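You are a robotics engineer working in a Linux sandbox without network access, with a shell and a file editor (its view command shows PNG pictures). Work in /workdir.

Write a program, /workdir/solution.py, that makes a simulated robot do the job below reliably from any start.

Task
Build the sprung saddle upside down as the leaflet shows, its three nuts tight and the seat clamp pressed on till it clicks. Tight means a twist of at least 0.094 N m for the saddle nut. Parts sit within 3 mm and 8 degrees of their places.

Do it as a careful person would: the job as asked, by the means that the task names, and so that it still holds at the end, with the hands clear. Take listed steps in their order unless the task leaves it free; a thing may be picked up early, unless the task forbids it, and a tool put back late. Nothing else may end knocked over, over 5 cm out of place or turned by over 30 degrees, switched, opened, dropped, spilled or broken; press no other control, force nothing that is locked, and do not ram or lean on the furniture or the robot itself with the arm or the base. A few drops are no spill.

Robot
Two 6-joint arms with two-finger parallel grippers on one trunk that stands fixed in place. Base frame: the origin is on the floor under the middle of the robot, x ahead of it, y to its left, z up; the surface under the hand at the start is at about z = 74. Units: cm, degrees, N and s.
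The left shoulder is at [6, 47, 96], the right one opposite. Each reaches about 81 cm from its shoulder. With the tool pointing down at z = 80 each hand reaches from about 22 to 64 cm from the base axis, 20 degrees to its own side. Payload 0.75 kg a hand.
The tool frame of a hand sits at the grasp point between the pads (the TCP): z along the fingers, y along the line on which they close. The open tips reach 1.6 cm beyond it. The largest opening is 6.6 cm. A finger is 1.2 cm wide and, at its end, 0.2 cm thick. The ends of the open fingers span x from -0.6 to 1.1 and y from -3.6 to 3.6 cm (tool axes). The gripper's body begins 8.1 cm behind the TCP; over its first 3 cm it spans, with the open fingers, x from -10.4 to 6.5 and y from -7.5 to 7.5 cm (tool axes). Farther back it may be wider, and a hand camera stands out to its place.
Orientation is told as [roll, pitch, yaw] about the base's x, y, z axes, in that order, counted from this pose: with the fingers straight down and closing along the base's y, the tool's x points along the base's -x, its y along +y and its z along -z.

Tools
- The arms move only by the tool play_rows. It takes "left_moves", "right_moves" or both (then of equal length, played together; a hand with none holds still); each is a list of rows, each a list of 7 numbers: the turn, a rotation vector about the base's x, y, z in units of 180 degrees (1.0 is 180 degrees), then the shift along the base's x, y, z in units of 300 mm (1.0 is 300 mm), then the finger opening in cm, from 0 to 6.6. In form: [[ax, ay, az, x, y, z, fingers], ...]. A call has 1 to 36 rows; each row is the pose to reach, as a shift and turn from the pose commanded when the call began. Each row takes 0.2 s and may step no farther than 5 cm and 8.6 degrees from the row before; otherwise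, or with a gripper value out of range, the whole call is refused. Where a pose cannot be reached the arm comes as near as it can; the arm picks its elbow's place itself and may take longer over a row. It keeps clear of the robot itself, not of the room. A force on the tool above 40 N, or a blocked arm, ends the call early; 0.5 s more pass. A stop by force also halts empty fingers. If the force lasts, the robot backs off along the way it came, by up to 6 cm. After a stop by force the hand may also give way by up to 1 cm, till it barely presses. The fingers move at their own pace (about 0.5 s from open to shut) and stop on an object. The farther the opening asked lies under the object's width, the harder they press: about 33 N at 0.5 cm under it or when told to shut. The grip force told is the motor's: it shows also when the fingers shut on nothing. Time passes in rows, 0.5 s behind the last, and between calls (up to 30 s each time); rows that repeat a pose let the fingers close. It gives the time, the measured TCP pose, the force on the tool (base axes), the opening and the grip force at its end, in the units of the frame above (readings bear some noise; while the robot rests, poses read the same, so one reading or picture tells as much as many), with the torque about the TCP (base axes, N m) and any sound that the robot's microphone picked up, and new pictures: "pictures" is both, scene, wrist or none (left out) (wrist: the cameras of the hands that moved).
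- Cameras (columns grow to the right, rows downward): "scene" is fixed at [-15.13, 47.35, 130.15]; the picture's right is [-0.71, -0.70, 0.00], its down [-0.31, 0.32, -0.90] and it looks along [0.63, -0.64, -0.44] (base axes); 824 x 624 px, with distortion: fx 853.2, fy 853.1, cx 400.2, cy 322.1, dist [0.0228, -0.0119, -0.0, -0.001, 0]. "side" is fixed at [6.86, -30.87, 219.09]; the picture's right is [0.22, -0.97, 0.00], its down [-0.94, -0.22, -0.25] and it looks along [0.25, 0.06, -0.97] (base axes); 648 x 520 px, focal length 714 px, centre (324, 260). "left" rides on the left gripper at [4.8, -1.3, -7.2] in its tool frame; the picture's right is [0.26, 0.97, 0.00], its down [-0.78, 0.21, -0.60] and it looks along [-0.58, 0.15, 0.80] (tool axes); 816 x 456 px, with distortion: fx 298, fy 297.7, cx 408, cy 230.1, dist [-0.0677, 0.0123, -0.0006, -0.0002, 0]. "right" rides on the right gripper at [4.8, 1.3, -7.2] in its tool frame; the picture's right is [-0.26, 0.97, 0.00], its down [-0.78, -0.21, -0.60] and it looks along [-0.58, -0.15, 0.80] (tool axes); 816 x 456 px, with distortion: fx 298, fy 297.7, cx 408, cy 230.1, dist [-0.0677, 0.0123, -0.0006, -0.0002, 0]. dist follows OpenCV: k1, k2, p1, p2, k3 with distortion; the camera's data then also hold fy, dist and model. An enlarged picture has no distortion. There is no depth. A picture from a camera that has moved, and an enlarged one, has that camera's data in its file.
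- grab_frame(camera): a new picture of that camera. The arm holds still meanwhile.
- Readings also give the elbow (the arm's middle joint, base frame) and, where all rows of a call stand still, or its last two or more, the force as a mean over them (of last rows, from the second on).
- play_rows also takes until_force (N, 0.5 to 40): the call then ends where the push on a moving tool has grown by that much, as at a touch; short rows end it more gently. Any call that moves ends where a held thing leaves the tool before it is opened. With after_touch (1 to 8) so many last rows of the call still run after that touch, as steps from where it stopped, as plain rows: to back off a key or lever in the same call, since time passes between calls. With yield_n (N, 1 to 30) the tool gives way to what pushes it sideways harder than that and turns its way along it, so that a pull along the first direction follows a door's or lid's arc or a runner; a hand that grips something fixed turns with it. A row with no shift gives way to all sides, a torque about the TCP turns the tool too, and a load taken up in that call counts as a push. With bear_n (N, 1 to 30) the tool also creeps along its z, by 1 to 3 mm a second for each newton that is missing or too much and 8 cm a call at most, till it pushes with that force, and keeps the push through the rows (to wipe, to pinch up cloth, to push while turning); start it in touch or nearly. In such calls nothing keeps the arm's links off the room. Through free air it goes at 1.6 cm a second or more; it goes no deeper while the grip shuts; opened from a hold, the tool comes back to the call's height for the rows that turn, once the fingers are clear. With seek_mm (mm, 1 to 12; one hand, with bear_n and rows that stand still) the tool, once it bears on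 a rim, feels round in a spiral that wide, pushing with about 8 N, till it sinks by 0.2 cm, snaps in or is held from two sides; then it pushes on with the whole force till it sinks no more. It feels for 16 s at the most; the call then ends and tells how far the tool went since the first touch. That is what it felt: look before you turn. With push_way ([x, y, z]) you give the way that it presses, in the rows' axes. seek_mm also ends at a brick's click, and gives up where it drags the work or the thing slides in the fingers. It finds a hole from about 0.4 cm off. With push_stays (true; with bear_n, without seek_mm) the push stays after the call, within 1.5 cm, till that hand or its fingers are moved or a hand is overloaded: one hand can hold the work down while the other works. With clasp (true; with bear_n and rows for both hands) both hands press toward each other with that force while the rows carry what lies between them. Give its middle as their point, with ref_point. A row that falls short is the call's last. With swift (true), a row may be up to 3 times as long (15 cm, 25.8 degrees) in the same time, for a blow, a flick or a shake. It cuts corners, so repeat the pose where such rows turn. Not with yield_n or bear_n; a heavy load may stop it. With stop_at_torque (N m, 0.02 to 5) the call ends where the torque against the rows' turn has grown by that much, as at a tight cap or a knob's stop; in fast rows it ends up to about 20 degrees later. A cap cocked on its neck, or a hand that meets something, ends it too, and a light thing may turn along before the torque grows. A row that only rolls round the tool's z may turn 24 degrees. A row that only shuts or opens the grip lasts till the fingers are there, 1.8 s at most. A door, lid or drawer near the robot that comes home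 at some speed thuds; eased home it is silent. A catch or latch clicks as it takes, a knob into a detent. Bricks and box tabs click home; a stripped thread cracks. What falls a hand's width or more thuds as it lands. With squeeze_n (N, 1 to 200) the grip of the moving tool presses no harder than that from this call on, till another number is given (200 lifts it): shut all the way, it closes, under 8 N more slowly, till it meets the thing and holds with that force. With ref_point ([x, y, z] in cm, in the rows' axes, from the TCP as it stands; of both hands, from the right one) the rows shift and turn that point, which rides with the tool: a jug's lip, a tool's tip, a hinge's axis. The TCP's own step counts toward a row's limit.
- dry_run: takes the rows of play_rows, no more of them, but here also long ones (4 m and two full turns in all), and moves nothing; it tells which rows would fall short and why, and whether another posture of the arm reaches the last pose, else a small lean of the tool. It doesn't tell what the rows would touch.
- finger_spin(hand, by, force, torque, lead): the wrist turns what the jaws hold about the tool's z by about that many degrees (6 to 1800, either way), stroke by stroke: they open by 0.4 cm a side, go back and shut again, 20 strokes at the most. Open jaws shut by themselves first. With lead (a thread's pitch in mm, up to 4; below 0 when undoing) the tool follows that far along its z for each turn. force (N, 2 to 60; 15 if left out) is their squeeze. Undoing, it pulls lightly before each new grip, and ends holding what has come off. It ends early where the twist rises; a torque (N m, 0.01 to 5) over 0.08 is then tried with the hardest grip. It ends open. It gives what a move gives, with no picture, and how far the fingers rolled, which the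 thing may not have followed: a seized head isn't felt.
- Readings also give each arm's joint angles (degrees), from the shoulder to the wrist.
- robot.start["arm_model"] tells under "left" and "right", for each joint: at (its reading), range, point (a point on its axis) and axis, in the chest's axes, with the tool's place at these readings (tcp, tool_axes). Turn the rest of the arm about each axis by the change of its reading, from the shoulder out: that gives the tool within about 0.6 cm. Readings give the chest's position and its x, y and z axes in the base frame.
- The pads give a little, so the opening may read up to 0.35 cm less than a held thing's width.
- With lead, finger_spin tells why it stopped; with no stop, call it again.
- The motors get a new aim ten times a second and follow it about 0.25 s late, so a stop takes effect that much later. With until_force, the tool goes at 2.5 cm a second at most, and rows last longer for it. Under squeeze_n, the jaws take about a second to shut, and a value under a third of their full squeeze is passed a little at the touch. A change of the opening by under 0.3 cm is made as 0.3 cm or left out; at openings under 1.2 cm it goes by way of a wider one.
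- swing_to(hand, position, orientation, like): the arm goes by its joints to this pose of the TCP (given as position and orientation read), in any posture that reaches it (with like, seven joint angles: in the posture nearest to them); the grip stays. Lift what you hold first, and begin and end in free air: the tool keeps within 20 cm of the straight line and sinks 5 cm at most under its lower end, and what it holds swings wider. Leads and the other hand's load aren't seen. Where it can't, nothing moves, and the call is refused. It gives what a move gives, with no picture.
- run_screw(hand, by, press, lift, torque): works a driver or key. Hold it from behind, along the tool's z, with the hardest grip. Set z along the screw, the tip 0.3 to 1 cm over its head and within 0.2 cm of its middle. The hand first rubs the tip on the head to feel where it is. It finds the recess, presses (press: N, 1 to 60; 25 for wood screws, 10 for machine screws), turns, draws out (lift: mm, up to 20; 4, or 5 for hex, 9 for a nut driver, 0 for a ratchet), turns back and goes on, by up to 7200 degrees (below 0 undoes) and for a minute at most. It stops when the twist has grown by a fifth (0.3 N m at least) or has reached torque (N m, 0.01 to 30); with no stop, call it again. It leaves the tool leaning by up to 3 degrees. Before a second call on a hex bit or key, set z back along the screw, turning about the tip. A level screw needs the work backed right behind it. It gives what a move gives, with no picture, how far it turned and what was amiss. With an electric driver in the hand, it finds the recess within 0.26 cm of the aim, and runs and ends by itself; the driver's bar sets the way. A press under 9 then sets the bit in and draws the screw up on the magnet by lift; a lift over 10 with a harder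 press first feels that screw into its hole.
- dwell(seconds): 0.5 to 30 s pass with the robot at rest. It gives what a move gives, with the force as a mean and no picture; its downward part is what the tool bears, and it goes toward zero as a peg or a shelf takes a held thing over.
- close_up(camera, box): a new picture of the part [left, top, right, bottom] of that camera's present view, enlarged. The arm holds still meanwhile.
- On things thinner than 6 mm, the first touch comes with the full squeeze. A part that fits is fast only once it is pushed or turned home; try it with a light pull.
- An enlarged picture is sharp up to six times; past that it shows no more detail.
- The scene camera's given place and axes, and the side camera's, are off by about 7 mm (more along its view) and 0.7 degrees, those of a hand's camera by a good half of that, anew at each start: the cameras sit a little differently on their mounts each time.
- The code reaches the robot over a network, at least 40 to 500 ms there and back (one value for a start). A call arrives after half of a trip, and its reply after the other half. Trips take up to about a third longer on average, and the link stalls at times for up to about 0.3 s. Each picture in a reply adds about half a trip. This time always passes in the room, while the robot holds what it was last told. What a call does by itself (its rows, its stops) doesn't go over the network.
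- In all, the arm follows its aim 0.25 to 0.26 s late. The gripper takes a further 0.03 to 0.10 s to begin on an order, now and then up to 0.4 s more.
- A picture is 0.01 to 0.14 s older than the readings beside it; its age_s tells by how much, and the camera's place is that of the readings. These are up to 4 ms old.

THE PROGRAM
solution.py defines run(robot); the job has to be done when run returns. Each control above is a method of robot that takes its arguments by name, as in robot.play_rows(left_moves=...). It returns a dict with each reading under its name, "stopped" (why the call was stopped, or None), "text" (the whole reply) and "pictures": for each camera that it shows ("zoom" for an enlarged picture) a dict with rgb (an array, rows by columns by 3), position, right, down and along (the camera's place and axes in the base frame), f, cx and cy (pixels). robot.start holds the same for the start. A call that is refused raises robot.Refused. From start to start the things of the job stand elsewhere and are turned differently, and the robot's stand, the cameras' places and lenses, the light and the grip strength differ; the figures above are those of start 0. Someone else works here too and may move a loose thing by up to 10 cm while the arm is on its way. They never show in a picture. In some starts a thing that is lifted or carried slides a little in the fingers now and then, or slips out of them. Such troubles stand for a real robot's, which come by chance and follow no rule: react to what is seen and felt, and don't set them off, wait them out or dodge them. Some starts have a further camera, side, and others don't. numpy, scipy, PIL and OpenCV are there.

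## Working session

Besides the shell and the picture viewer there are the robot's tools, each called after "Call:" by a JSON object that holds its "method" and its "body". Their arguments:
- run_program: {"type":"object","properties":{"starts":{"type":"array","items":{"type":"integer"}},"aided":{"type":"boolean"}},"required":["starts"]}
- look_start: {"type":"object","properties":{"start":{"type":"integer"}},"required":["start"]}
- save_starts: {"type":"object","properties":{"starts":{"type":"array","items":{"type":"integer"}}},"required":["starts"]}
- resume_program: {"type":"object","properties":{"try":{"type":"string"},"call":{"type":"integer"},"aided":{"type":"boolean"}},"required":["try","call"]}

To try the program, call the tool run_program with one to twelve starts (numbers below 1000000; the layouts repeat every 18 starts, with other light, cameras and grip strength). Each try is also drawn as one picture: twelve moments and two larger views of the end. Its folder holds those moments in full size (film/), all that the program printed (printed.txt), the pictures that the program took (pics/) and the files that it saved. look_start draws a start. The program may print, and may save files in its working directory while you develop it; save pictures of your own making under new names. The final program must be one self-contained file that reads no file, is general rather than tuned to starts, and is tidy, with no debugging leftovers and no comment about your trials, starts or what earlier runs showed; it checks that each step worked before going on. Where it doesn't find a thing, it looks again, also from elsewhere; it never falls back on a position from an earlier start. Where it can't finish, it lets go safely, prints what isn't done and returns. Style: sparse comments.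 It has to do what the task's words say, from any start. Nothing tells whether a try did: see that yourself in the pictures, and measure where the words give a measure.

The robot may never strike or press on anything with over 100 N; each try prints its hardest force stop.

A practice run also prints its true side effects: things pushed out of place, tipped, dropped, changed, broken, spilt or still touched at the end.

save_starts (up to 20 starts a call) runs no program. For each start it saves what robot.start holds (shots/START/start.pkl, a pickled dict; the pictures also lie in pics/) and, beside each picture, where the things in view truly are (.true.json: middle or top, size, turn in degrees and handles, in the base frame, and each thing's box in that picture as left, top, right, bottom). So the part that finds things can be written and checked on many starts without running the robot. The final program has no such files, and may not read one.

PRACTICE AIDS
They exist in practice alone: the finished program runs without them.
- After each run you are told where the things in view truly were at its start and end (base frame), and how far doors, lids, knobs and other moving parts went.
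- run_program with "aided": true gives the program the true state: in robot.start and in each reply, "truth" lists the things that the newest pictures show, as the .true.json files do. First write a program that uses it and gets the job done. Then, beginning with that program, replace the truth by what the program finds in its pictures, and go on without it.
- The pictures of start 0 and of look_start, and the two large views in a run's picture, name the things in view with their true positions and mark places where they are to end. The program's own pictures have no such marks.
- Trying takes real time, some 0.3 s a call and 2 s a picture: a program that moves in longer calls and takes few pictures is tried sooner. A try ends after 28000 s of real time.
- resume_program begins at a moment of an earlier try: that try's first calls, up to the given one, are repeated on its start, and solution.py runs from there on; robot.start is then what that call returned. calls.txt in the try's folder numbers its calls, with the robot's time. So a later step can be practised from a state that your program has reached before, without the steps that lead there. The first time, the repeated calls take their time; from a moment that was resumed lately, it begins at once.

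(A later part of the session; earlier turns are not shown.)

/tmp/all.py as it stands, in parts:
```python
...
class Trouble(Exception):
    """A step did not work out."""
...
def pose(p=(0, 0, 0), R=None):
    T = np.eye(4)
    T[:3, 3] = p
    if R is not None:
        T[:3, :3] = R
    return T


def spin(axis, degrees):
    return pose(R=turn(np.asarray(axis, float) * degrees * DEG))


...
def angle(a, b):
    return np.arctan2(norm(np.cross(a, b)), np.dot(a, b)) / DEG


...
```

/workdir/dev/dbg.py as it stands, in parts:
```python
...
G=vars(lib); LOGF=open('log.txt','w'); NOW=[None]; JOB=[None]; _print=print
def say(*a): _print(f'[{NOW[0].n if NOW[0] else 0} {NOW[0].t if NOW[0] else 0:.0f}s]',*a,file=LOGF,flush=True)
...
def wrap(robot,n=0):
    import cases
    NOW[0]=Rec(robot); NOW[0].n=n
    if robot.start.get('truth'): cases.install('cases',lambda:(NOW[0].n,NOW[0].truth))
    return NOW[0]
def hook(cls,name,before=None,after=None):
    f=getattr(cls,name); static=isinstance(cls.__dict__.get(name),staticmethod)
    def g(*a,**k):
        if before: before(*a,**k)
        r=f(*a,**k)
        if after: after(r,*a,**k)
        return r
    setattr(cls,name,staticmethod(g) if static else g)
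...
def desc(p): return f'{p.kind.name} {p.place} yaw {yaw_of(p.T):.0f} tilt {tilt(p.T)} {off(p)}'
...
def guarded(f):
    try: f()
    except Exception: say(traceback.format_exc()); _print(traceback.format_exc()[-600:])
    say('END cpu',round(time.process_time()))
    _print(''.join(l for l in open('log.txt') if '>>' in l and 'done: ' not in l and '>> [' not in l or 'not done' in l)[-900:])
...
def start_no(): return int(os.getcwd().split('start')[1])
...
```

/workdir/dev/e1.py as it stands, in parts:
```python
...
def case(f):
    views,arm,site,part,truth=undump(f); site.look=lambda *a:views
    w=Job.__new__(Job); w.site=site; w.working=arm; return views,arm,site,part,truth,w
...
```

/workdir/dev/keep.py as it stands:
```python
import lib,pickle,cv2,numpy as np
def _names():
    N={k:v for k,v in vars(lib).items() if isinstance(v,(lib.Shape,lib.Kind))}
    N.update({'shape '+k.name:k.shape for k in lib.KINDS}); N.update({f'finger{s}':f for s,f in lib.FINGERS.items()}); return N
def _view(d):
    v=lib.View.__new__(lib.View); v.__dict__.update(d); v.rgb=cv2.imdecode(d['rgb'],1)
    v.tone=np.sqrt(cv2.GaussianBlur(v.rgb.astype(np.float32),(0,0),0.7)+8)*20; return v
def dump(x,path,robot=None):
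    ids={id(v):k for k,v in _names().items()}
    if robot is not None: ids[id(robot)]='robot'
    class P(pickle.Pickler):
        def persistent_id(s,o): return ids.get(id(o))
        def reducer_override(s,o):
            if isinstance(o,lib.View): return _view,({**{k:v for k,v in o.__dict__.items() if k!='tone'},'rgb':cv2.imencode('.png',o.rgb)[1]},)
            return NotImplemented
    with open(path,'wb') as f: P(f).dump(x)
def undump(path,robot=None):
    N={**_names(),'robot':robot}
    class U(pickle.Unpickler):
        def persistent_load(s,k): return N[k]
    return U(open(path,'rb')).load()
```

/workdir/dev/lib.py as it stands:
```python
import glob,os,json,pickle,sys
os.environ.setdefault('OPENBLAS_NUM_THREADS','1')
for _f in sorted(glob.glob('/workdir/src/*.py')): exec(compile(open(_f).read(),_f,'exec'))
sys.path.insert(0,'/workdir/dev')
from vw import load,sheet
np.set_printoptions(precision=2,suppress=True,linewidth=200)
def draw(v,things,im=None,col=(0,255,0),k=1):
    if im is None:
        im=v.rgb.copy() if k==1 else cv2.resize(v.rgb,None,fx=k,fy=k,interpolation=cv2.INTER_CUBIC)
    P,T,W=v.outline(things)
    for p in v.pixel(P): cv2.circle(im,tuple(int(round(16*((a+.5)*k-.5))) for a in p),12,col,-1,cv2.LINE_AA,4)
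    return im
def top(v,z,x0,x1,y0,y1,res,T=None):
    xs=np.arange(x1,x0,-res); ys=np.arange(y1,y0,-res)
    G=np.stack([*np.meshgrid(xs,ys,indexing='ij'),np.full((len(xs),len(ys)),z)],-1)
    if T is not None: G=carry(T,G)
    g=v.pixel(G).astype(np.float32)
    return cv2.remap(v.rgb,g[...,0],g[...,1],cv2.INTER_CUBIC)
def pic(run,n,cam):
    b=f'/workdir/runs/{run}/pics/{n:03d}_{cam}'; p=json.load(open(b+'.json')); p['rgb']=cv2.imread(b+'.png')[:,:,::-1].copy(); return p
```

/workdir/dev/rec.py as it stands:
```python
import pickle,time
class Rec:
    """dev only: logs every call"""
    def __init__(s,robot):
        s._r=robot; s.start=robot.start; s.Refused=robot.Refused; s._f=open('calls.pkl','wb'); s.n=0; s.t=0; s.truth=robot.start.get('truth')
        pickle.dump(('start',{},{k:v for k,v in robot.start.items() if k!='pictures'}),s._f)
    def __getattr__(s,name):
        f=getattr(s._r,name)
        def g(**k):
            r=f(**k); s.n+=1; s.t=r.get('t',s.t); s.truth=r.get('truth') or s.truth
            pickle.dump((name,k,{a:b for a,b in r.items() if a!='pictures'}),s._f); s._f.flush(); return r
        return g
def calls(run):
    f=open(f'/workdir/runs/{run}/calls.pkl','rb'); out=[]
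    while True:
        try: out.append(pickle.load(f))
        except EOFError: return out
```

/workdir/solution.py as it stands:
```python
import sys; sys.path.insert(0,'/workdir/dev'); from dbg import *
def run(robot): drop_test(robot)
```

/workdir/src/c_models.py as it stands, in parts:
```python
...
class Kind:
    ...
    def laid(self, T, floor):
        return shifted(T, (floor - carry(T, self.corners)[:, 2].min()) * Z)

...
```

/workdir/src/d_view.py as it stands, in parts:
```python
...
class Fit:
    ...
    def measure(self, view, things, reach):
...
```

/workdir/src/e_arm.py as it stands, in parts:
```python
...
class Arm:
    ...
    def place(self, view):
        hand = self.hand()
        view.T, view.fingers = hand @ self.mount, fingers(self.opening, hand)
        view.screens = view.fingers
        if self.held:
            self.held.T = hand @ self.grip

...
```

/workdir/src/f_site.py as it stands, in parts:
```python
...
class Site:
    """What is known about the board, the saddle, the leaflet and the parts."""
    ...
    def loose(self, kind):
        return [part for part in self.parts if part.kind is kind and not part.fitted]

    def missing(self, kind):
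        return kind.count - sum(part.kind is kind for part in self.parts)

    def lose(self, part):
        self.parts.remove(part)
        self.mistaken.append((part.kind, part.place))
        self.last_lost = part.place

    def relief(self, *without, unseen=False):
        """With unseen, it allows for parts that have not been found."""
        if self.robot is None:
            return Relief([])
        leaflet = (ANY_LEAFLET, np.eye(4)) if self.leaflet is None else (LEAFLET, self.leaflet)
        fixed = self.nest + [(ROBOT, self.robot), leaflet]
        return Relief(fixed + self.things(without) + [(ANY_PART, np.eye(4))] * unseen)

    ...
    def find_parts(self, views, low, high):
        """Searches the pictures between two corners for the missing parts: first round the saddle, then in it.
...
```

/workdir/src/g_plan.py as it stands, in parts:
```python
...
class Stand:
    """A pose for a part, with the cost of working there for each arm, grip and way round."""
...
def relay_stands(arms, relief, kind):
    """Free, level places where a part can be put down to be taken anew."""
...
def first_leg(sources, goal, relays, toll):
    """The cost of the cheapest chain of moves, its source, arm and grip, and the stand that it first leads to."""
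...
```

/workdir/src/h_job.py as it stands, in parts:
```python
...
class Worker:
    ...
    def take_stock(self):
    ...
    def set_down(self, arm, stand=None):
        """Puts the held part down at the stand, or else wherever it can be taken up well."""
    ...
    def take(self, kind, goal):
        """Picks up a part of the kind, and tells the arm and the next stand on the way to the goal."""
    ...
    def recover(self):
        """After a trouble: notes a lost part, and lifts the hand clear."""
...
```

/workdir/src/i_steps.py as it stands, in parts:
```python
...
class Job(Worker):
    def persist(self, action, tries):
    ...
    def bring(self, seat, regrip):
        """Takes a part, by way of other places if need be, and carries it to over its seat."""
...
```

```bash
cd /workdir; cat >> dev/dbg.py <<'E'
hook(Worker,'topple',lambda s,nut: say('  TOPPLE',desc(nut)))
def nut_test(robot):
    R=wrap(robot); n=start_no(); rng=np.random.default_rng(n); job=Job(R); site=job.site; ONLY=[None]
    def put(mode):
        if mode=='side':
            spots=[s.T[:3,3] for s in relay_stands(job.arms,site.relief(),NUT)]; p=spots[rng.integers(len(spots))]
            Ts=[NUT.laid(pose(p)@spin(Z,y)@spin(Y,85),BOARD_TOP+.12) for y in rng.permutation(12)*30]
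        else:
            Ts=[pose(NUT_PEGS[k]+[0,0,.75])@spin(Z,y)@pose((.28,0,0))@spin(Y,28) for k in range(3) for y in rng.permutation(6)*60
                if all(norm(q.place-NUT_PEGS[k])>1.5 for q in site.parts)]
        for T in Ts:
            goal=Stand(job.arms,site.relief(),NUT,T,NUT.turns)
            src=[Stand(job.arms,site.relief(q),NUT,q.T,NUT.turns) for q in site.loose(NUT)]
            if first_leg(src,goal,[],4)[0]<20: break
        else: raise Trouble('no way to set it up')
        _rs=G['relay_stands']; G['relay_stands']=lambda *a:[]
        try: arm,stand=job.take(NUT,goal)
        finally: G['relay_stands']=_rs
        part=arm.held
        try: job.set_down(arm,stand)
        except Trouble as e: say('>> setup',e); job.recover()
        if part in site.parts: site.lose(part)
        site.mistaken=[]; ONLY[0]=part.place
    def go():
        job.take_stock()
        for mode in ('side','peg','side'):
            say('EPISODE',mode); ONLY[0]=None
            try:
                job.persist(lambda a: put(mode),2)
                arm=job.persist(lambda a: job.bring(SEATS[8],a%4==3),6)
                say('>> OUTCOME',mode,'brought; missing',[k.name for k in KINDS if site.missing(k)]); ONLY[0]=None
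                job.persist(lambda a: arm.held and job.set_down(arm),2)
            except Trouble as e: say('>> OUTCOME',mode,'FAILED',e); job.recover()
            if R.t>330 or site.missing(NUT): break
    _loose=Site.loose; Site.loose=lambda s,kind: [p for p in _loose(s,kind) if ONLY[0] is None or norm(p.place-ONLY[0])<4]
    guarded(go)
E
printf "import sys; sys.path.insert(0,'/workdir/dev'); from dbg import *\ndef run(robot): nut_test(robot)\n" > solution.py; cd /tmp && python -c "
import sys; sys.path.insert(0,'/workdir/dev'); from dbg import *"
```

```text
(no output)
```

Call:
{"method": "run_program", "body": {"starts": [0,1,3,7,8,16], "aided": true}}

```text
start 0: the program ran to its end; ended at 362 s after 178 calls; force stops 0; side effects: none; picture: runs/032_start0/film.png
truly, at the start (base frame, cm): spring cushion middle [56.8, 17.6, 74.4], turned 20.0 degrees; coil spring middle [37.9, 12.9, 76.5], turned 81.0 degrees; saddle washer middle [41.0, 7.0, 75.8], turned -90.0 degrees; spring cushion middle [46.1, -0.2, 75.3], turned 178.0 degrees; coil spring middle [53.6, -2.2, 77.4], turned -112.0 degrees; saddle washer middle [41.0, 1.5, 75.8], turned -90.0 degrees; nose spacer middle [29.6, 1.1, 76.4], turned 64.0 degrees; rail frame middle [43.1, -55.3, 75.2], turned -15.0 degrees; saddle nut middle [34.0, 7.0, 76.0], turned -90.0 degrees; saddle nut middle [34.0, 1.5, 76.0], turned -90.0 degrees; saddle nut middle [34.0, -4.0, 76.0], turned -90.0 degrees; seat clamp middle [38.4, -37.5, 76.3], turned 100.0 degrees; saddle top middle [44.1, -21.0, 80.5], turned -90.0 degrees; saddle board middle [44.5, -22.0, 76.4], turned -90.0 degrees
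truly, at the end (base frame, cm): spring cushion middle [56.8, 17.6, 74.4], turned 20.0 degrees; coil spring middle [37.9, 12.9, 76.5], turned 81.0 degrees; saddle washer middle [41.0, 7.0, 75.8], turned -90.0 degrees; spring cushion middle [46.1, -0.2, 75.3], turned 178.0 degrees; coil spring middle [53.6, -2.2, 77.4], turned -112.0 degrees; saddle washer middle [41.0, 1.5, 75.8], turned -90.0 degrees; nose spacer middle [29.6, 1.1, 76.4], turned 64.0 degrees; rail frame middle [43.1, -55.3, 75.2], turned -15.0 degrees; saddle nut middle [36.5, -12.2, 75.2], turned -180.0 degrees; saddle nut middle [36.7, 6.0, 75.5], turned 30.0 degrees; saddle nut middle [32.5, -8.1, 75.2], turned -120.0 degrees; seat clamp middle [38.4, -37.3, 76.4], turned 100.0 degrees; saddle board middle [44.5, -22.0, 76.4], turned -90.0 degrees; saddle top middle [44.1, -21.0, 80.5], turned -90.0 degrees; saddle leaflet middle [75.2, -13.7, 87.3], turned -82.0 degrees
[51 127s] >> the nut lies otherwise than it seemed
[108 245s] >> OUTCOME side brought; missing []
[168 349s] >> OUTCOME peg brought; missing []

start 1: the program ran to its end; ended at 363 s after 206 calls; force stops 0; side effects: none; picture: runs/032_start1/film.png
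truly, at the start (base frame, cm): spring cushion middle [27.0, 22.2, 74.4], turned -61.0 degrees; coil spring middle [60.2, 12.3, 75.7], turned 89.0 degrees; saddle washer middle [36.0, 12.0, 75.8], turned -90.0 degrees; spring cushion middle [36.6, -0.3, 75.3], turned -68.0 degrees; coil spring middle [46.6, 0.6, 77.4], turned 21.0 degrees; saddle washer middle [36.0, 6.5, 75.8], turned -90.0 degrees; nose spacer middle [37.5, -28.9, 76.4], turned 139.0 degrees; rail frame middle [39.5, -46.4, 75.3], turned 128.0 degrees; saddle nut middle [29.0, 12.0, 76.0], turned -90.0 degrees; saddle nut middle [29.0, 6.5, 76.0], turned -90.0 degrees; saddle nut middle [29.0, 1.0, 76.0], turned -90.0 degrees; seat clamp middle [29.5, -29.5, 76.6], turned -90.0 degrees; saddle top middle [39.1, -16.0, 80.5], turned -90.0 degrees; saddle board middle [39.5, -17.0, 76.4], turned -90.0 degrees; saddle leaflet middle [68.8, -13.9, 87.3], turned -92.0 degrees
truly, at the end (base frame, cm): spring cushion middle [27.0, 22.2, 74.4], turned -61.0 degrees; coil spring middle [60.2, 12.3, 75.7], turned 89.0 degrees; saddle washer middle [36.0, 12.0, 75.8], turned -90.0 degrees; spring cushion middle [36.6, -0.3, 75.3], turned -68.0 degrees; coil spring middle [46.6, 0.6, 77.4], turned 21.0 degrees; saddle washer middle [36.0, 6.5, 75.8], turned -90.0 degrees; nose spacer middle [37.5, -28.9, 76.4], turned 139.0 degrees; rail frame middle [39.5, -46.4, 75.3], turned 128.0 degrees; saddle nut middle [29.5, -8.2, 75.5], turned 118.0 degrees; saddle nut middle [27.6, 9.1, 75.2], turned -150.0 degrees; saddle nut middle [31.6, 7.1, 75.2], turned -180.0 degrees; seat clamp middle [29.5, -29.5, 76.6], turned -90.0 degrees; saddle top middle [39.2, -16.0, 80.5], turned -90.0 degrees; saddle board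 middle [39.5, -17.0, 76.4], turned -90.0 degrees; saddle leaflet middle [68.8, -13.9, 87.3], turned -92.0 degrees
[82 178s] >> a nut is nowhere to be seen
[85 184s] >> a nut is nowhere to be seen
[88 188s] >> a nut is nowhere to be seen
[91 191s] >> a nut is nowhere to be seen
[94 194s] >> a nut is nowhere to be seen
[97 197s] >> a nut is nowhere to be seen
[97 197s] >> OUTCOME side FAILED a nut is nowhere to be seen
[152 286s] >> OUTCOME peg brought; missing []
[190 342s] >> setup the right hand does not get to its place
[196 352s] >> OUTCOME side brought; missing ['nut']

start 3: the program ran to its end; ended at 336 s after 196 calls; force stops 0; side effects: none; picture: runs/032_start3/film.png
truly, at the start (base frame, cm): spring cushion middle [39.7, 32.3, 74.4], turned 131.0 degrees; coil spring middle [55.3, 33.3, 76.5], turned -68.0 degrees; saddle washer middle [41.0, 22.0, 75.8], turned -90.0 degrees; spring cushion middle [50.4, 11.5, 75.3], turned 103.0 degrees; coil spring middle [56.1, 8.9, 77.4], turned 86.0 degrees; saddle washer middle [41.0, 16.5, 75.8], turned -90.0 degrees; nose spacer middle [27.5, 19.1, 75.0], turned -90.0 degrees; rail frame middle [41.2, -35.9, 75.4], turned -118.0 degrees; saddle nut middle [34.0, 22.0, 76.0], turned -90.0 degrees; saddle nut middle [34.0, 16.5, 76.0], turned -90.0 degrees; saddle nut middle [34.0, 11.0, 76.0], turned -90.0 degrees; seat clamp middle [32.1, -20.6, 76.3], turned 29.0 degrees; saddle top middle [44.1, -6.0, 80.5], turned -90.0 degrees; saddle board middle [44.5, -7.0, 76.4], turned -90.0 degrees; saddle leaflet middle [74.3, 0.4, 87.3], turned -98.0 degrees
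truly, at the end (base frame, cm): spring cushion middle [39.7, 32.3, 74.4], turned 131.0 degrees; coil spring middle [55.3, 33.3, 76.5], turned -68.0 degrees; saddle washer middle [41.0, 22.0, 75.8], turned -90.0 degrees; spring cushion middle [50.4, 11.5, 75.3], turned 103.0 degrees; coil spring middle [56.1, 8.9, 77.4], turned 86.0 degrees; saddle washer middle [41.0, 16.5, 75.8], turned -90.0 degrees; nose spacer middle [27.5, 19.1, 75.0], turned -90.0 degrees; rail frame middle [41.2, -35.9, 75.4], turned -118.0 degrees; saddle nut middle [34.5, -12.8, 75.2], turned -150.0 degrees; saddle nut middle [36.5, 13.0, 75.2], turned -90.0 degrees; saddle nut middle [34.0, 11.0, 76.0], turned -90.0 degrees; seat clamp middle [32.3, -20.5, 76.4], turned 29.0 degrees; saddle top middle [44.1, -6.0, 80.5], turned -90.0 degrees; saddle board middle [44.5, -7.0, 76.4], turned -90.0 degrees; saddle leaflet middle [74.3, 0.4, 87.3], turned -98.0 degrees
[89 176s] >> the nut stood on its side
[119 226s] >> OUTCOME side brought; missing []
[169 299s] >> the nut lies otherwise than it seemed
[186 324s] >> OUTCOME peg brought; missing []

start 7: the program ran to its end; ended at 365 s after 199 calls; force stops 0; side effects: none; picture: runs/032_start7/film.png
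truly, at the start (base frame, cm): spring cushion middle [58.4, 25.2, 74.4], turned -173.0 degrees; coil spring middle [42.2, 22.9, 76.5], turned 77.0 degrees; saddle washer middle [41.0, 17.0, 75.8], turned -90.0 degrees; spring cushion middle [44.7, 6.3, 75.3], turned 95.0 degrees; coil spring middle [54.4, 9.9, 77.4], turned 61.0 degrees; saddle washer middle [41.0, 11.5, 75.8], turned -90.0 degrees; nose spacer middle [41.9, -23.7, 76.4], turned -104.0 degrees; rail frame middle [46.7, -44.0, 74.9], turned -8.0 degrees; saddle nut middle [34.0, 17.0, 76.0], turned -90.0 degrees; saddle nut middle [34.0, 11.5, 76.0], turned -90.0 degrees; saddle nut middle [34.0, 6.0, 76.0], turned -90.0 degrees; seat clamp middle [32.6, -30.8, 76.3], turned -69.0 degrees; saddle top middle [44.1, -11.0, 80.5], turned -90.0 degrees; saddle board middle [44.5, -12.0, 76.4], turned -90.0 degrees
truly, at the end (base frame, cm): spring cushion middle [58.4, 25.2, 74.4], turned -173.0 degrees; coil spring middle [42.2, 22.9, 76.5], turned 77.0 degrees; saddle washer middle [41.0, 17.0, 75.8], turned -90.0 degrees; spring cushion middle [44.7, 6.3, 75.3], turned 95.0 degrees; coil spring middle [54.4, 9.9, 77.4], turned 61.0 degrees; saddle washer middle [41.0, 11.5, 75.8], turned -90.0 degrees; nose spacer middle [41.9, -23.7, 76.4], turned -104.0 degrees; rail frame middle [46.7, -44.0, 74.9], turned -8.0 degrees; saddle nut middle [36.6, -4.4, 75.5], turned -117.0 degrees; saddle nut middle [32.5, 14.1, 75.2], turned -30.0 degrees; saddle nut middle [34.0, 6.0, 76.0], turned -90.0 degrees; seat clamp middle [32.7, -31.0, 76.4], turned -69.0 degrees; saddle board middle [44.5, -12.0, 76.4], turned -90.0 degrees; saddle top middle [44.1, -11.0, 80.5], turned -90.0 degrees; saddle leaflet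 middle [74.5, -5.4, 87.3], turned -85.0 degrees
[92 178s] >> a nut is nowhere to be seen
[95 184s] >> a nut is nowhere to be seen
[98 187s] >> a nut is nowhere to be seen
[101 191s] >> a nut is nowhere to be seen
[104 194s] >> a nut is nowhere to be seen
[107 197s] >> a nut is nowhere to be seen
[107 197s] >> OUTCOME side FAILED a nut is nowhere to be seen
[187 347s] >> OUTCOME peg brought; missing []

start 8: the program ran to its end; ended at 540 s after 312 calls; force stops 0; side effects: none; picture: runs/032_start8/film.png
truly, at the start (base frame, cm): spring cushion middle [52.6, 15.1, 75.3], turned 12.0 degrees; coil spring middle [39.6, 19.8, 76.5], turned 135.0 degrees; saddle washer middle [46.0, 12.0, 75.8], turned -90.0 degrees; spring cushion middle [54.2, 1.5, 75.3], turned 0.0 degrees; coil spring middle [59.9, -0.6, 77.4], turned 104.0 degrees; saddle washer middle [46.0, 6.5, 75.8], turned -90.0 degrees; nose spacer middle [31.7, -17.7, 75.0], turned -89.0 degrees; rail frame middle [43.8, -44.5, 75.4], turned -70.0 degrees; saddle nut middle [39.0, 12.0, 76.0], turned -90.0 degrees; saddle nut middle [39.0, 6.5, 76.0], turned -90.0 degrees; saddle nut middle [39.0, 1.0, 76.0], turned -90.0 degrees; seat clamp middle [39.5, -29.5, 76.6], turned -90.0 degrees; saddle top middle [49.1, -16.0, 80.5], turned -90.0 degrees; saddle board middle [49.5, -17.0, 76.4], turned -90.0 degrees
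truly, at the end (base frame, cm): spring cushion middle [52.6, 15.1, 75.3], turned 12.0 degrees; coil spring middle [39.6, 19.8, 76.5], turned 135.0 degrees; saddle washer middle [46.0, 12.0, 75.8], turned -90.0 degrees; spring cushion middle [54.2, 1.5, 75.3], turned 0.0 degrees; coil spring middle [59.9, -0.6, 77.4], turned 104.0 degrees; saddle washer middle [46.0, 6.5, 75.8], turned -90.0 degrees; nose spacer middle [31.7, -17.7, 75.0], turned -89.0 degrees; rail frame middle [43.8, -44.5, 75.4], turned -70.0 degrees; saddle nut middle [43.6, -6.1, 75.2], turned 0.0 degrees; saddle nut middle [39.6, -23.0, 75.2], turned 30.0 degrees; saddle nut middle [37.6, 9.0, 75.2], turned -150.0 degrees; seat clamp middle [39.5, -29.5, 76.6], turned -90.0 degrees; saddle top middle [49.1, -16.0, 80.5], turned -90.0 degrees; saddle board middle [49.5, -17.0, 76.4], turned -90.0 degrees; saddle leaflet middle [80.3, -8.5, 87.3], turned -83.0 degrees
[80 170s] >> the nut stood on its side
[117 228s] >> a nut is nowhere to be seen
[120 232s] >> a nut is nowhere to be seen
[123 236s] >> a nut is nowhere to be seen
[126 239s] >> a nut is nowhere to be seen
[129 242s] >> a nut is nowhere to be seen
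[129 242s] >> OUTCOME side FAILED a nut is nowhere to be seen
[182 313s] >> OUTCOME peg brought; missing []
[259 471s] >> the nut stood on its side
[297 523s] >> a nut is nowhere to be seen
[300 527s] >> a nut is nowhere to be seen
[303 530s] >> a nut is nowhere to be seen
[306 534s] >> a nut is nowhere to be seen
[309 537s] >> a nut is nowhere to be seen
[309 537s] >> OUTCOME side FAILED a nut is nowhere to be seen

start 16: the program ran to its end; ended at 439 s after 241 calls; force stops 0; side effects: none; picture: runs/032_start16/film.png
truly, at the start (base frame, cm): spring cushion middle [50.0, 6.8, 75.3], turned 156.0 degrees; coil spring middle [54.3, 14.9, 76.5], turned -76.0 degrees; saddle washer middle [36.0, 7.0, 75.8], turned -90.0 degrees; spring cushion middle [42.8, 4.3, 75.3], turned -21.0 degrees; coil spring middle [47.7, -6.5, 77.4], turned -177.0 degrees; saddle washer middle [36.0, 1.5, 75.8], turned -90.0 degrees; nose spacer middle [43.4, -7.6, 76.4], turned 84.0 degrees; rail frame middle [44.8, -55.3, 74.9], turned -12.0 degrees; saddle nut middle [29.0, 7.0, 76.0], turned -90.0 degrees; saddle nut middle [29.0, 1.5, 76.0], turned -90.0 degrees; saddle nut middle [29.0, -4.0, 76.0], turned -90.0 degrees; seat clamp middle [44.2, -37.7, 76.3], turned -91.0 degrees; saddle top middle [39.1, -21.0, 80.5], turned -90.0 degrees; saddle board middle [39.5, -22.0, 76.4], turned -90.0 degrees; saddle leaflet middle [66.5, -15.8, 87.3], turned -90.0 degrees
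truly, at the end (base frame, cm): spring cushion middle [50.0, 6.8, 75.3], turned 156.0 degrees; coil spring middle [54.3, 14.9, 76.5], turned -76.0 degrees; saddle washer middle [36.0, 7.0, 75.8], turned -90.0 degrees; spring cushion middle [42.8, 4.3, 75.3], turned -21.0 degrees; coil spring middle [47.7, -6.5, 77.4], turned -177.0 degrees; saddle washer middle [36.0, 1.5, 75.8], turned -90.0 degrees; nose spacer middle [43.4, -7.6, 76.4], turned 84.0 degrees; rail frame middle [44.8, -55.3, 74.9], turned -12.0 degrees; saddle nut middle [27.5, -8.1, 75.2], turned 61.0 degrees; saddle nut middle [33.7, -6.4, 75.5], turned 107.0 degrees; saddle nut middle [29.5, -10.2, 75.2], turned -119.0 degrees; seat clamp middle [44.2, -37.9, 76.4], turned -91.0 degrees; saddle board middle [39.5, -22.0, 76.4], turned -90.0 degrees; saddle top middle [39.1, -21.0, 80.5], turned -90.0 degrees; saddle leaflet middle [66.5, -15.8, 87.3], turned -90.0 degrees
[80 171s] >> a nut is nowhere to be seen
[83 177s] >> a nut is nowhere to be seen
[86 181s] >> a nut is nowhere to be seen
[89 184s] >> a nut is nowhere to be seen
[92 188s] >> a nut is nowhere to be seen
[95 191s] >> a nut is nowhere to be seen
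[95 191s] >> OUTCOME side FAILED a nut is nowhere to be seen
[123 232s] >> setup the nut is not where it was
[150 285s] >> OUTCOME peg brought; missing []
[200 379s] >> the nut stood on its side
[231 427s] >> OUTCOME side brought; missing []
```

```bash
cd /workdir; for r in 1 7 8; do echo == $r; sed -n '/EPISODE side/,/EPISODE peg/p' runs/032_start$r/log.txt | grep -v "reg \|settled\|recover\|nowhere" | cut -c1-170 | head -34; done
```

```text
== 1
[47 115s] EPISODE side
[50 122s]   pick right nut [-10.56  29.02  76.02] yaw -1 tilt 0.0 err [-0.06  0.02  0.02] yaw -90.0 tilt 0 lean 45 q [55. 59. 61. 58. 50. 86.]
[53 128s]    sight 0.77 sight nut [-10.49  28.95  76.05] yaw 60 tilt 0.1 err [ 0.01 -0.05  0.05] yaw -90.0 tilt 0
[60 137s]    grip 0.76 open 1.23 at [ 0.08 -0.01  1.57] nut [-10.43  29.01  79.14] yaw -59 tilt 1.1 err [-0.03  0.01  0.14] yaw -89.0 tilt 0
[60 137s]   set_down right (array([-10. ,   8. ,  75.8]), np.float64(85.0))
[65 148s]    grip 0.46 open 1.23 at [ 0.1  -0.    1.52] nut [-9.96  8.11 78.43] yaw -150 tilt 85.8 err [0.04 0.01 0.03] yaw 128.0 tilt 86
[71 156s]    sight 0.57 sight nut [-10.1    8.4   75.52] yaw 30 tilt 89.6 err [-0.1  -0.    0.02] yaw 120.0 tilt 90
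[71 156s]   survey ['right'] [-21.   -4.6] [ 2.9 21.4] 99 4
[79 172s]   find_parts cpu 4.0 missing ['nut'] leaflet (array([29.52,  3.  ]), -2)
[79 172s]      doubtful 8
[82 178s]    sight 0.47 find_parts nut [-14.57  -2.56  75.66] yaw -179 tilt 86.2 err [ -4.57 -10.96   0.16] yaw 120.0 tilt 90
[100 200s] EPISODE peg
[164 304s] EPISODE side
[166 304s]   pick right nut [-10.54  17.99  76.02] yaw 60 tilt 0.1 err [-0.04 -0.01  0.02] yaw -90.0 tilt 0 lean 45 q [  48.   44.   91.   67.   48. -116.]
[169 312s]    sight 0.71 sight nut [-10.56  18.04  76.03] yaw 120 tilt 0.0 err [-0.06  0.04  0.03] yaw -90.0 tilt 0
[178 324s]    grip 0.81 open 1.23 at [ 0.67 -0.01  1.52] nut [-10.52  17.96  79.03] yaw 120 tilt 0.4 err [-0.02 -0.04  0.03] yaw -90.0 tilt 0
[178 324s]   set_down right (array([-10. ,   8. ,  75.8]), np.float64(85.0))
[182 330s]    grip 0.61 open 1.23 at [0.71 0.   1.46] nut [-10.     8.09  78.17] yaw 90 tilt 85.3 err [-0.1   0.09  0.07] yaw -171.0 tilt 85
[190 342s] >> setup the right hand does not get to its place
[194 346s]    grip 0.64 open 1.22 at [1.03 0.   1.21] nut [-9.73  8.   82.84] yaw 90 tilt 75.1 err [-0.03  0.    0.14] yaw -156.0 tilt 75
[196 352s] >> OUTCOME side brought; missing ['nut']
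[196 352s]   set_down right None
[200 355s]    grip 0.71 open 1.22 at [ 1.01 -0.01  1.26] nut [-7.81 24.06 78.14] yaw 30 tilt 0.6 err [-0.01 -0.04  0.04] yaw -180.0 tilt 1
[206 362s]    sight 0.79 sight nut [-7.92 24.08 75.25] yaw 30 tilt 0.3 err [-0.02 -0.02  0.05] yaw -180.0 tilt 0
[206 362s] END cpu 75
== 7
[50 110s] EPISODE side
[52 110s]   pick left nut [-10.55  29.    76.04] yaw 0 tilt 0.1 err [-0.05  0.    0.04] yaw -90.0 tilt 0 lean 45 q [-63.  48.  86.  35.  81.  36.]
[55 115s]    sight 0.63 sight nut [-10.51  28.99  76.02] yaw -0 tilt 0.0 err [-0.01 -0.01  0.02] yaw -90.0 tilt 0
[63 125s]    grip 0.52 open 1.23 at [0.13 0.01 1.45] nut [-10.55  28.97  79.36] yaw -120 tilt 0.3 err [-0.05 -0.03  0.16] yaw -90.0 tilt 0
[63 125s]   set_down left (array([-8. ,  8. , 75.8]), np.float64(85.0))
[67 132s]    grip 0.51 open 1.23 at [0.15 0.01 1.41] nut [-8.13  8.02 78.34] yaw -0 tilt 85.5 err [-0.23  0.12  0.04] yaw 81.0 tilt 85
[74 141s]    sight 0.62 sight nut [-7.88  7.64 75.54] yaw 180 tilt 89.5 err [0.02 0.04 0.04] yaw -117.0 tilt 90
[74 141s]   survey ['left'] [-20.88  -5.36] [ 5.12 20.64] 99 4
[82 156s]   find_parts cpu 3.6 missing ['nut'] leaflet (array([30.2 ,  6.55]), 5)
[82 156s]      doubtful 4
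[86 169s]    sight 0.18 find_parts nut [-14.58  -2.26  75.97] yaw -2 tilt 87.6 err [-6.68 -9.86  0.47] yaw -117.0 tilt 90
[89 173s]    sight 0.09 find_parts nut [-15.33   8.1   74.57] yaw -3 tilt 85.5 err [-7.43  0.5  -0.93] yaw -117.0 tilt 90
[92 178s]    sight 0.48 find_parts nut [-14.52  -2.46  76.12] yaw -2 tilt 86.9 err [ -6.62 -10.06   0.62] yaw -117.0 tilt 90
[110 200s] EPISODE peg
== 8
[40 98s] EPISODE side
[43 102s]   pick left nut [-10.66  29.    76.02] yaw 0 tilt 0.0 err [-0.16  0.    0.02] yaw -90.0 tilt 0 lean 45 q [-62.  59.  62.  36.  88.  45.]
[46 107s]    sight 0.65 sight nut [-10.49  29.03  76.  ] yaw 0 tilt 0.0 err [ 0.01  0.03 -0.  ] yaw -90.0 tilt 0
[54 117s]    grip 0.55 open 1.22 at [0.02 0.01 1.56] nut [-10.57  29.05  79.11] yaw -120 tilt 0.2 err [ 0.03 -0.05  0.11] yaw -90.0 tilt 0
[54 117s]   set_down left (array([ 0. , 28. , 75.8]), np.float64(85.0))
[58 123s]    grip 0.57 open 1.22 at [0.02 0.01 1.56] nut [-0.05 27.99 78.26] yaw -90 tilt 85.1 err [0.05 0.09 0.06] yaw -8.0 tilt 85
[64 131s]    sight 0.66 sight nut [ 0.4  27.97 75.57] yaw 90 tilt 89.8 err [ 0.   -0.03  0.07] yaw 0.0 tilt 90
[64 131s]   survey ['left'] [-12.6   14.97] [13.4  40.97] 99 4
[73 157s]   find_parts cpu 2.5 missing ['nut'] leaflet (array([31.07,  8.64]), 7)
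[73 157s]      doubtful 2
[76 162s]    sight 0.66 find_parts nut [ 0.34 27.99 75.6 ] yaw 90 tilt 89.9 err [-0.06 -0.01  0.1 ] yaw 0.0 tilt 90
[76 162s]   TOPPLE nut [ 0.34 27.99 75.6 ] yaw 90 tilt 89.9 err [-0.06 -0.01  0.1 ] yaw 0.0 tilt 90
[80 170s] >> the nut stood on its side
[83 175s]   survey ['left'] [-12.66  14.99] [13.34 40.99] 99 4
[91 195s]   find_parts cpu 2.0 missing [] leaflet (array([31.07,  8.64]), 7)
[91 195s]      found nut [ 0.31 27.05 75.22] yaw -0 tilt 0.0 err [-0.09  0.05  0.02] yaw -30.0 tilt 0
[91 195s]      doubtful 0
[93 195s]   pick left nut [ 0.31 27.05 75.22] yaw -0 tilt 0.0 err [-0.09  0.05  0.02] yaw -30.0 tilt 0 lean 12 q [-39.  51.  67.  -6.  51.  22.]
[96 203s]    sight 0.74 sight nut [ 0.42 27.02 75.23] yaw 0 tilt 0.1 err [0.02 0.02 0.03] yaw -30.0 tilt 0
[107 217s]    grip 0.68 open 1.22 at [0.58 0.01 1.59] nut [ 0.48 27.07 78.35] yaw -60 tilt 0.3 err [-0.02  0.07  0.05] yaw -30.0 tilt 0
[107 217s]   set_down left (array([-8.  , 20.  , 75.22]), np.float64(0.0))
[111 221s]    grip 0.71 open 1.22 at [0.56 0.02 1.65] nut [-8.03 19.99 77.56] yaw -30 tilt 0.4 err [-0.03  0.09  0.06] yaw 0.0 tilt 0
[117 228s]    sight 0.75 sight nut [-8.06 20.06 75.22] yaw -30 tilt 0.1 err [0.04 0.06 0.02] yaw 0.0 tilt 0
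[132 246s] EPISODE peg
[192 323s] EPISODE side
[194 323s]   pick right nut [-10.64  17.99  76.02] yaw -2 tilt 0.0 err [-0.14 -0.01  0.02] yaw -90.0 tilt 0 lean 45 q [ 71.  54.  72. -58.  53. -70.]
[197 330s]    sight 0.65 sight nut [-10.54  18.    76.02] yaw -0 tilt 0.0 err [-0.04 -0.    0.02] yaw -90.0 tilt 0
[204 338s]    grip 0.61 open 1.22 at [0.19 0.02 1.41] nut [-10.56  17.98  79.29] yaw -180 tilt 0.5 err [-0.06 -0.02  0.09] yaw -90.0 tilt 1
[204 338s]   set_down right (array([-6. , 26. , 75.8]), np.float64(85.0))
[208 344s]    grip 0.56 open 1.22 at [0.14 0.01 1.5 ] nut [-5.9  25.96 78.37] yaw 88 tilt 84.0 err [ 0.   -0.04  0.07] yaw -180.0 tilt 85
[215 354s]    sight 0.68 sight nut [-5.62 25.9  75.57] yaw 92 tilt 89.7 err [-0.02  0.    0.07] yaw -178.0 tilt 90
[215 354s]   survey ['left'] [-18.62  12.9 ] [ 7.38 38.9 ] 99 4
[224 379s]   find_parts cpu 2.4 missing ['nut'] leaflet (array([31.07,  8.64]), 7)
[224 379s]      doubtful 2
```

```bash
cd /workdir; python - <<'E'
import sys; sys.path.insert(0,'dev')
from e1 import *
ims=[]
for f in ('032_start1/cases/0082','032_start7/cases/0092','032_start7/cases/0074'):
    views,arm,site,part,truth,w=case('/workdir/runs/'+f+'_measure.pkl'); s=w.measure(arm,part); print(f,s)
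    ims.append(np.hstack([draw(views[0],[part.thing]),draw(views[1],[part.thing])]))
cv2.imwrite('/tmp/m.png',cv2.resize(np.vstack(ims)[:,:,::-1],None,fx=.8,fy=.8))
for f in ('032_start1/views_79','032_start7/views_82','032_start16/views_77'):
    try: views,low,high,site=undump(f'/workdir/runs/{f}.pkl')
    except Exception as e: print(e,glob.glob('/workdir/runs/032_start16/views*')); continue
    old=site.measure_likely
    def ml(chart,kind):
        r=old(chart,kind); print([(round(s,2),p.place.round(1).tolist(),round(angle(p.T[:3,2],Z))) for s,p in r]); return r
    site.measure_likely=ml
    site.find_parts(views,low,high)
E
```

```text
032_start1/cases/0082 0.47463741724707664Traceback (most recent call last):
  File "<stdin>", line 6, in <module>
    return _nx.concatenate(arrs, 1, dtype=dtype, casting=casting)
           ~~~~~~~~~~~~~~~^^^^^^^^^^^^^^^^^^^^^^^^^^^^^^^^^^^^^^^
ValueError: all the input array dimensions except for the concatenation axis must match exactly, but along dimension 0, the array at index 0 has size 456 and the array at index 1 has size 453
```

View /tmp/m.png

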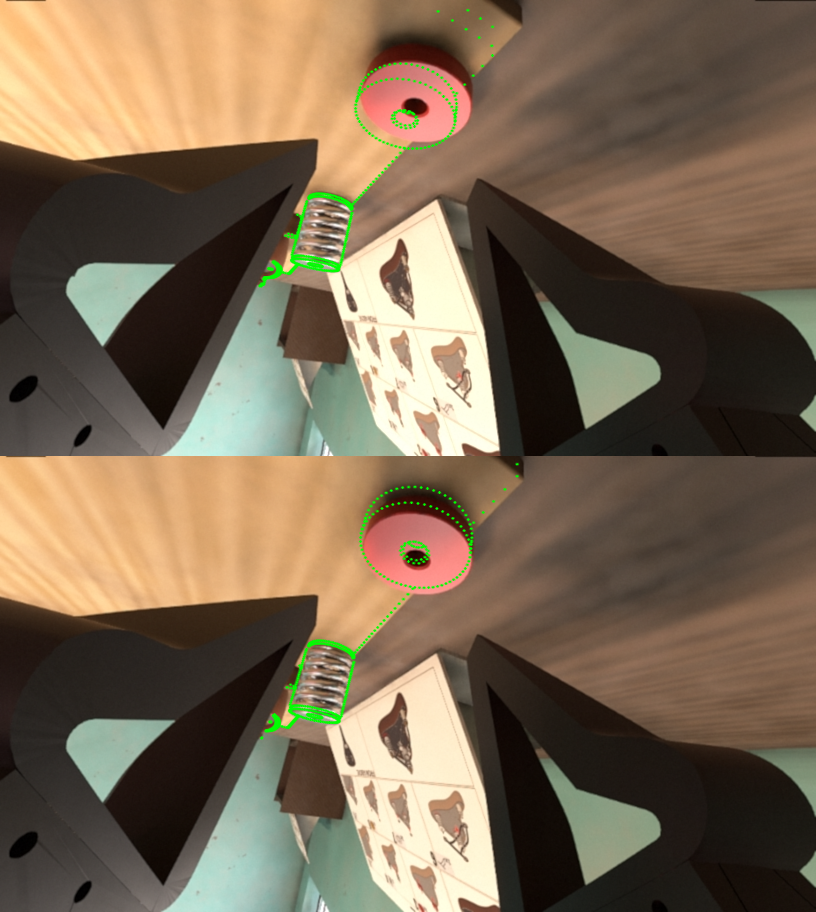

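```bash
cd /workdir; cat > dev/n1.py <<'E'
from e1 import *
ims=[]
for f in ('032_start1/cases/0082','032_start7/cases/0092','032_start7/cases/0074'):
    views,arm,site,part,truth,w=case('/workdir/runs/'+f+'_measure.pkl'); s=w.measure(arm,part); print(f,s)
    ims.append(np.hstack([cv2.resize(draw(v,[part.thing]),(816,456)) for v in views]))
cv2.imwrite('/tmp/m.png',cv2.resize(np.vstack(ims)[:,:,::-1],None,fx=.8,fy=.8))
for f in ('032_start1/views_79','032_start7/views_82','032_start16/views_77'):
    try: views,low,high,site=undump(f'/workdir/runs/{f}.pkl')
    except Exception as e: print(e,glob.glob('/workdir/runs/032_start16/views*')); continue
    old=site.measure_likely
    def ml(chart,kind):
        r=old(chart,kind); print([(round(float(s),2),p.place.round(1).tolist(),round(angle(p.T[:3,2],Z))) for s,p in r]); return r
    site.measure_likely=ml
    site.find_parts(views,low,high)
E
python dev/n1.py;  sed -n '/EPISODE side/,/EPISODE peg/p' runs/032_start16/log.txt | grep -v "reg \|settled\|recover\|nowhere" | cut -c1-170 | head -14
```

```text
032_start1/cases/0082 0.47463741724707664
032_start7/cases/0092 0.47986590247106575
032_start7/cases/0074 0.622680281326453
[(0.47, [-15.4, -1.7, 74.5], 95), (0.51, [-14.6, -2.4, 75.7], 92), (0.41, [-15.3, 7.3, 74.5], 95), (0.48, [-15.4, 0.7, 74.3], 95), (0.48, [-15.4, 20.0, 74.4], 95)]
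[(0.42, [-6.2, -1.2, 79.0], 91), (0.34, [-11.8, 0.9, 79.2], 96), (0.34, [-11.7, 0.9, 79.3], 86)]
[(0.52, [-14.6, 1.1, 76.0], 92), (0.56, [-15.3, 8.1, 74.6], 95), (0.6, [-14.6, -2.3, 76.0], 92), (0.52, [-15.4, 19.2, 74.4], 95), (0.5, [-15.4, -5.2, 74.4], 95), (0.54, [-13.9, -1.8, 76.1], 93)]
[]
[(0.46, [-15.4, 5.7, 74.4], 95), (0.46, [-5.9, 15.6, 75.6], 92), (0.46, [-15.4, 5.0, 74.3], 95), (0.41, [-15.4, 18.7, 74.3], 95), (0.45, [-15.4, 24.6, 74.5], 95)]
[]
[44 106s] EPISODE side
[47 110s]   pick left nut [-10.59  23.5   76.02] yaw -0 tilt 0.0 err [-0.09  0.    0.02] yaw -90.0 tilt 0 lean 45 q [-46.  43.  95. -67.  49. -58.]
[50 115s]    sight 0.76 sight nut [-10.56  23.57  76.03] yaw 0 tilt 0.1 err [-0.06  0.07  0.03] yaw -90.0 tilt 0
[58 126s]    grip 0.65 open 1.22 at [0.09 0.01 1.59] nut [-10.58  23.6   79.39] yaw 59 tilt 0.8 err [0.02 0.1  0.09] yaw -91.0 tilt 1
[58 126s]   set_down left (array([-6. , 16. , 75.8]), np.float64(85.0))
[62 133s]    grip 0.57 open 1.2 at [0.14 0.01 1.68] nut [-6.06 16.1  78.33] yaw 0 tilt 84.7 err [-0.16  0.    0.03] yaw -81.0 tilt 95
[68 142s]    sight 0.65 sight nut [-5.77 15.65 75.55] yaw -0 tilt 89.6 err [0.03 0.05 0.05] yaw 92.0 tilt 90
[68 142s]   survey ['right'] [-18.77   2.65] [ 7.23 28.65] 99 4
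[77 165s]   find_parts cpu 3.2 missing ['nut'] leaflet (array([27.24,  6.01]), 0)
[77 165s]      doubtful 5
[80 171s]    sight 0.5 find_parts nut [-15.41   3.62  74.28] yaw -4 tilt 83.9 err [ -4.91 -14.38  -1.72] yaw -90.0 tilt 0
[98 195s] EPISODE peg
[160 297s] EPISODE side
[163 302s]   pick left nut [-10.58  18.    76.02] yaw 0 tilt 0.0 err [-0.08 -0.    0.02] yaw -90.0 tilt 0 lean 45 q [-50.  48.  84. -64.  49. -68.]
```

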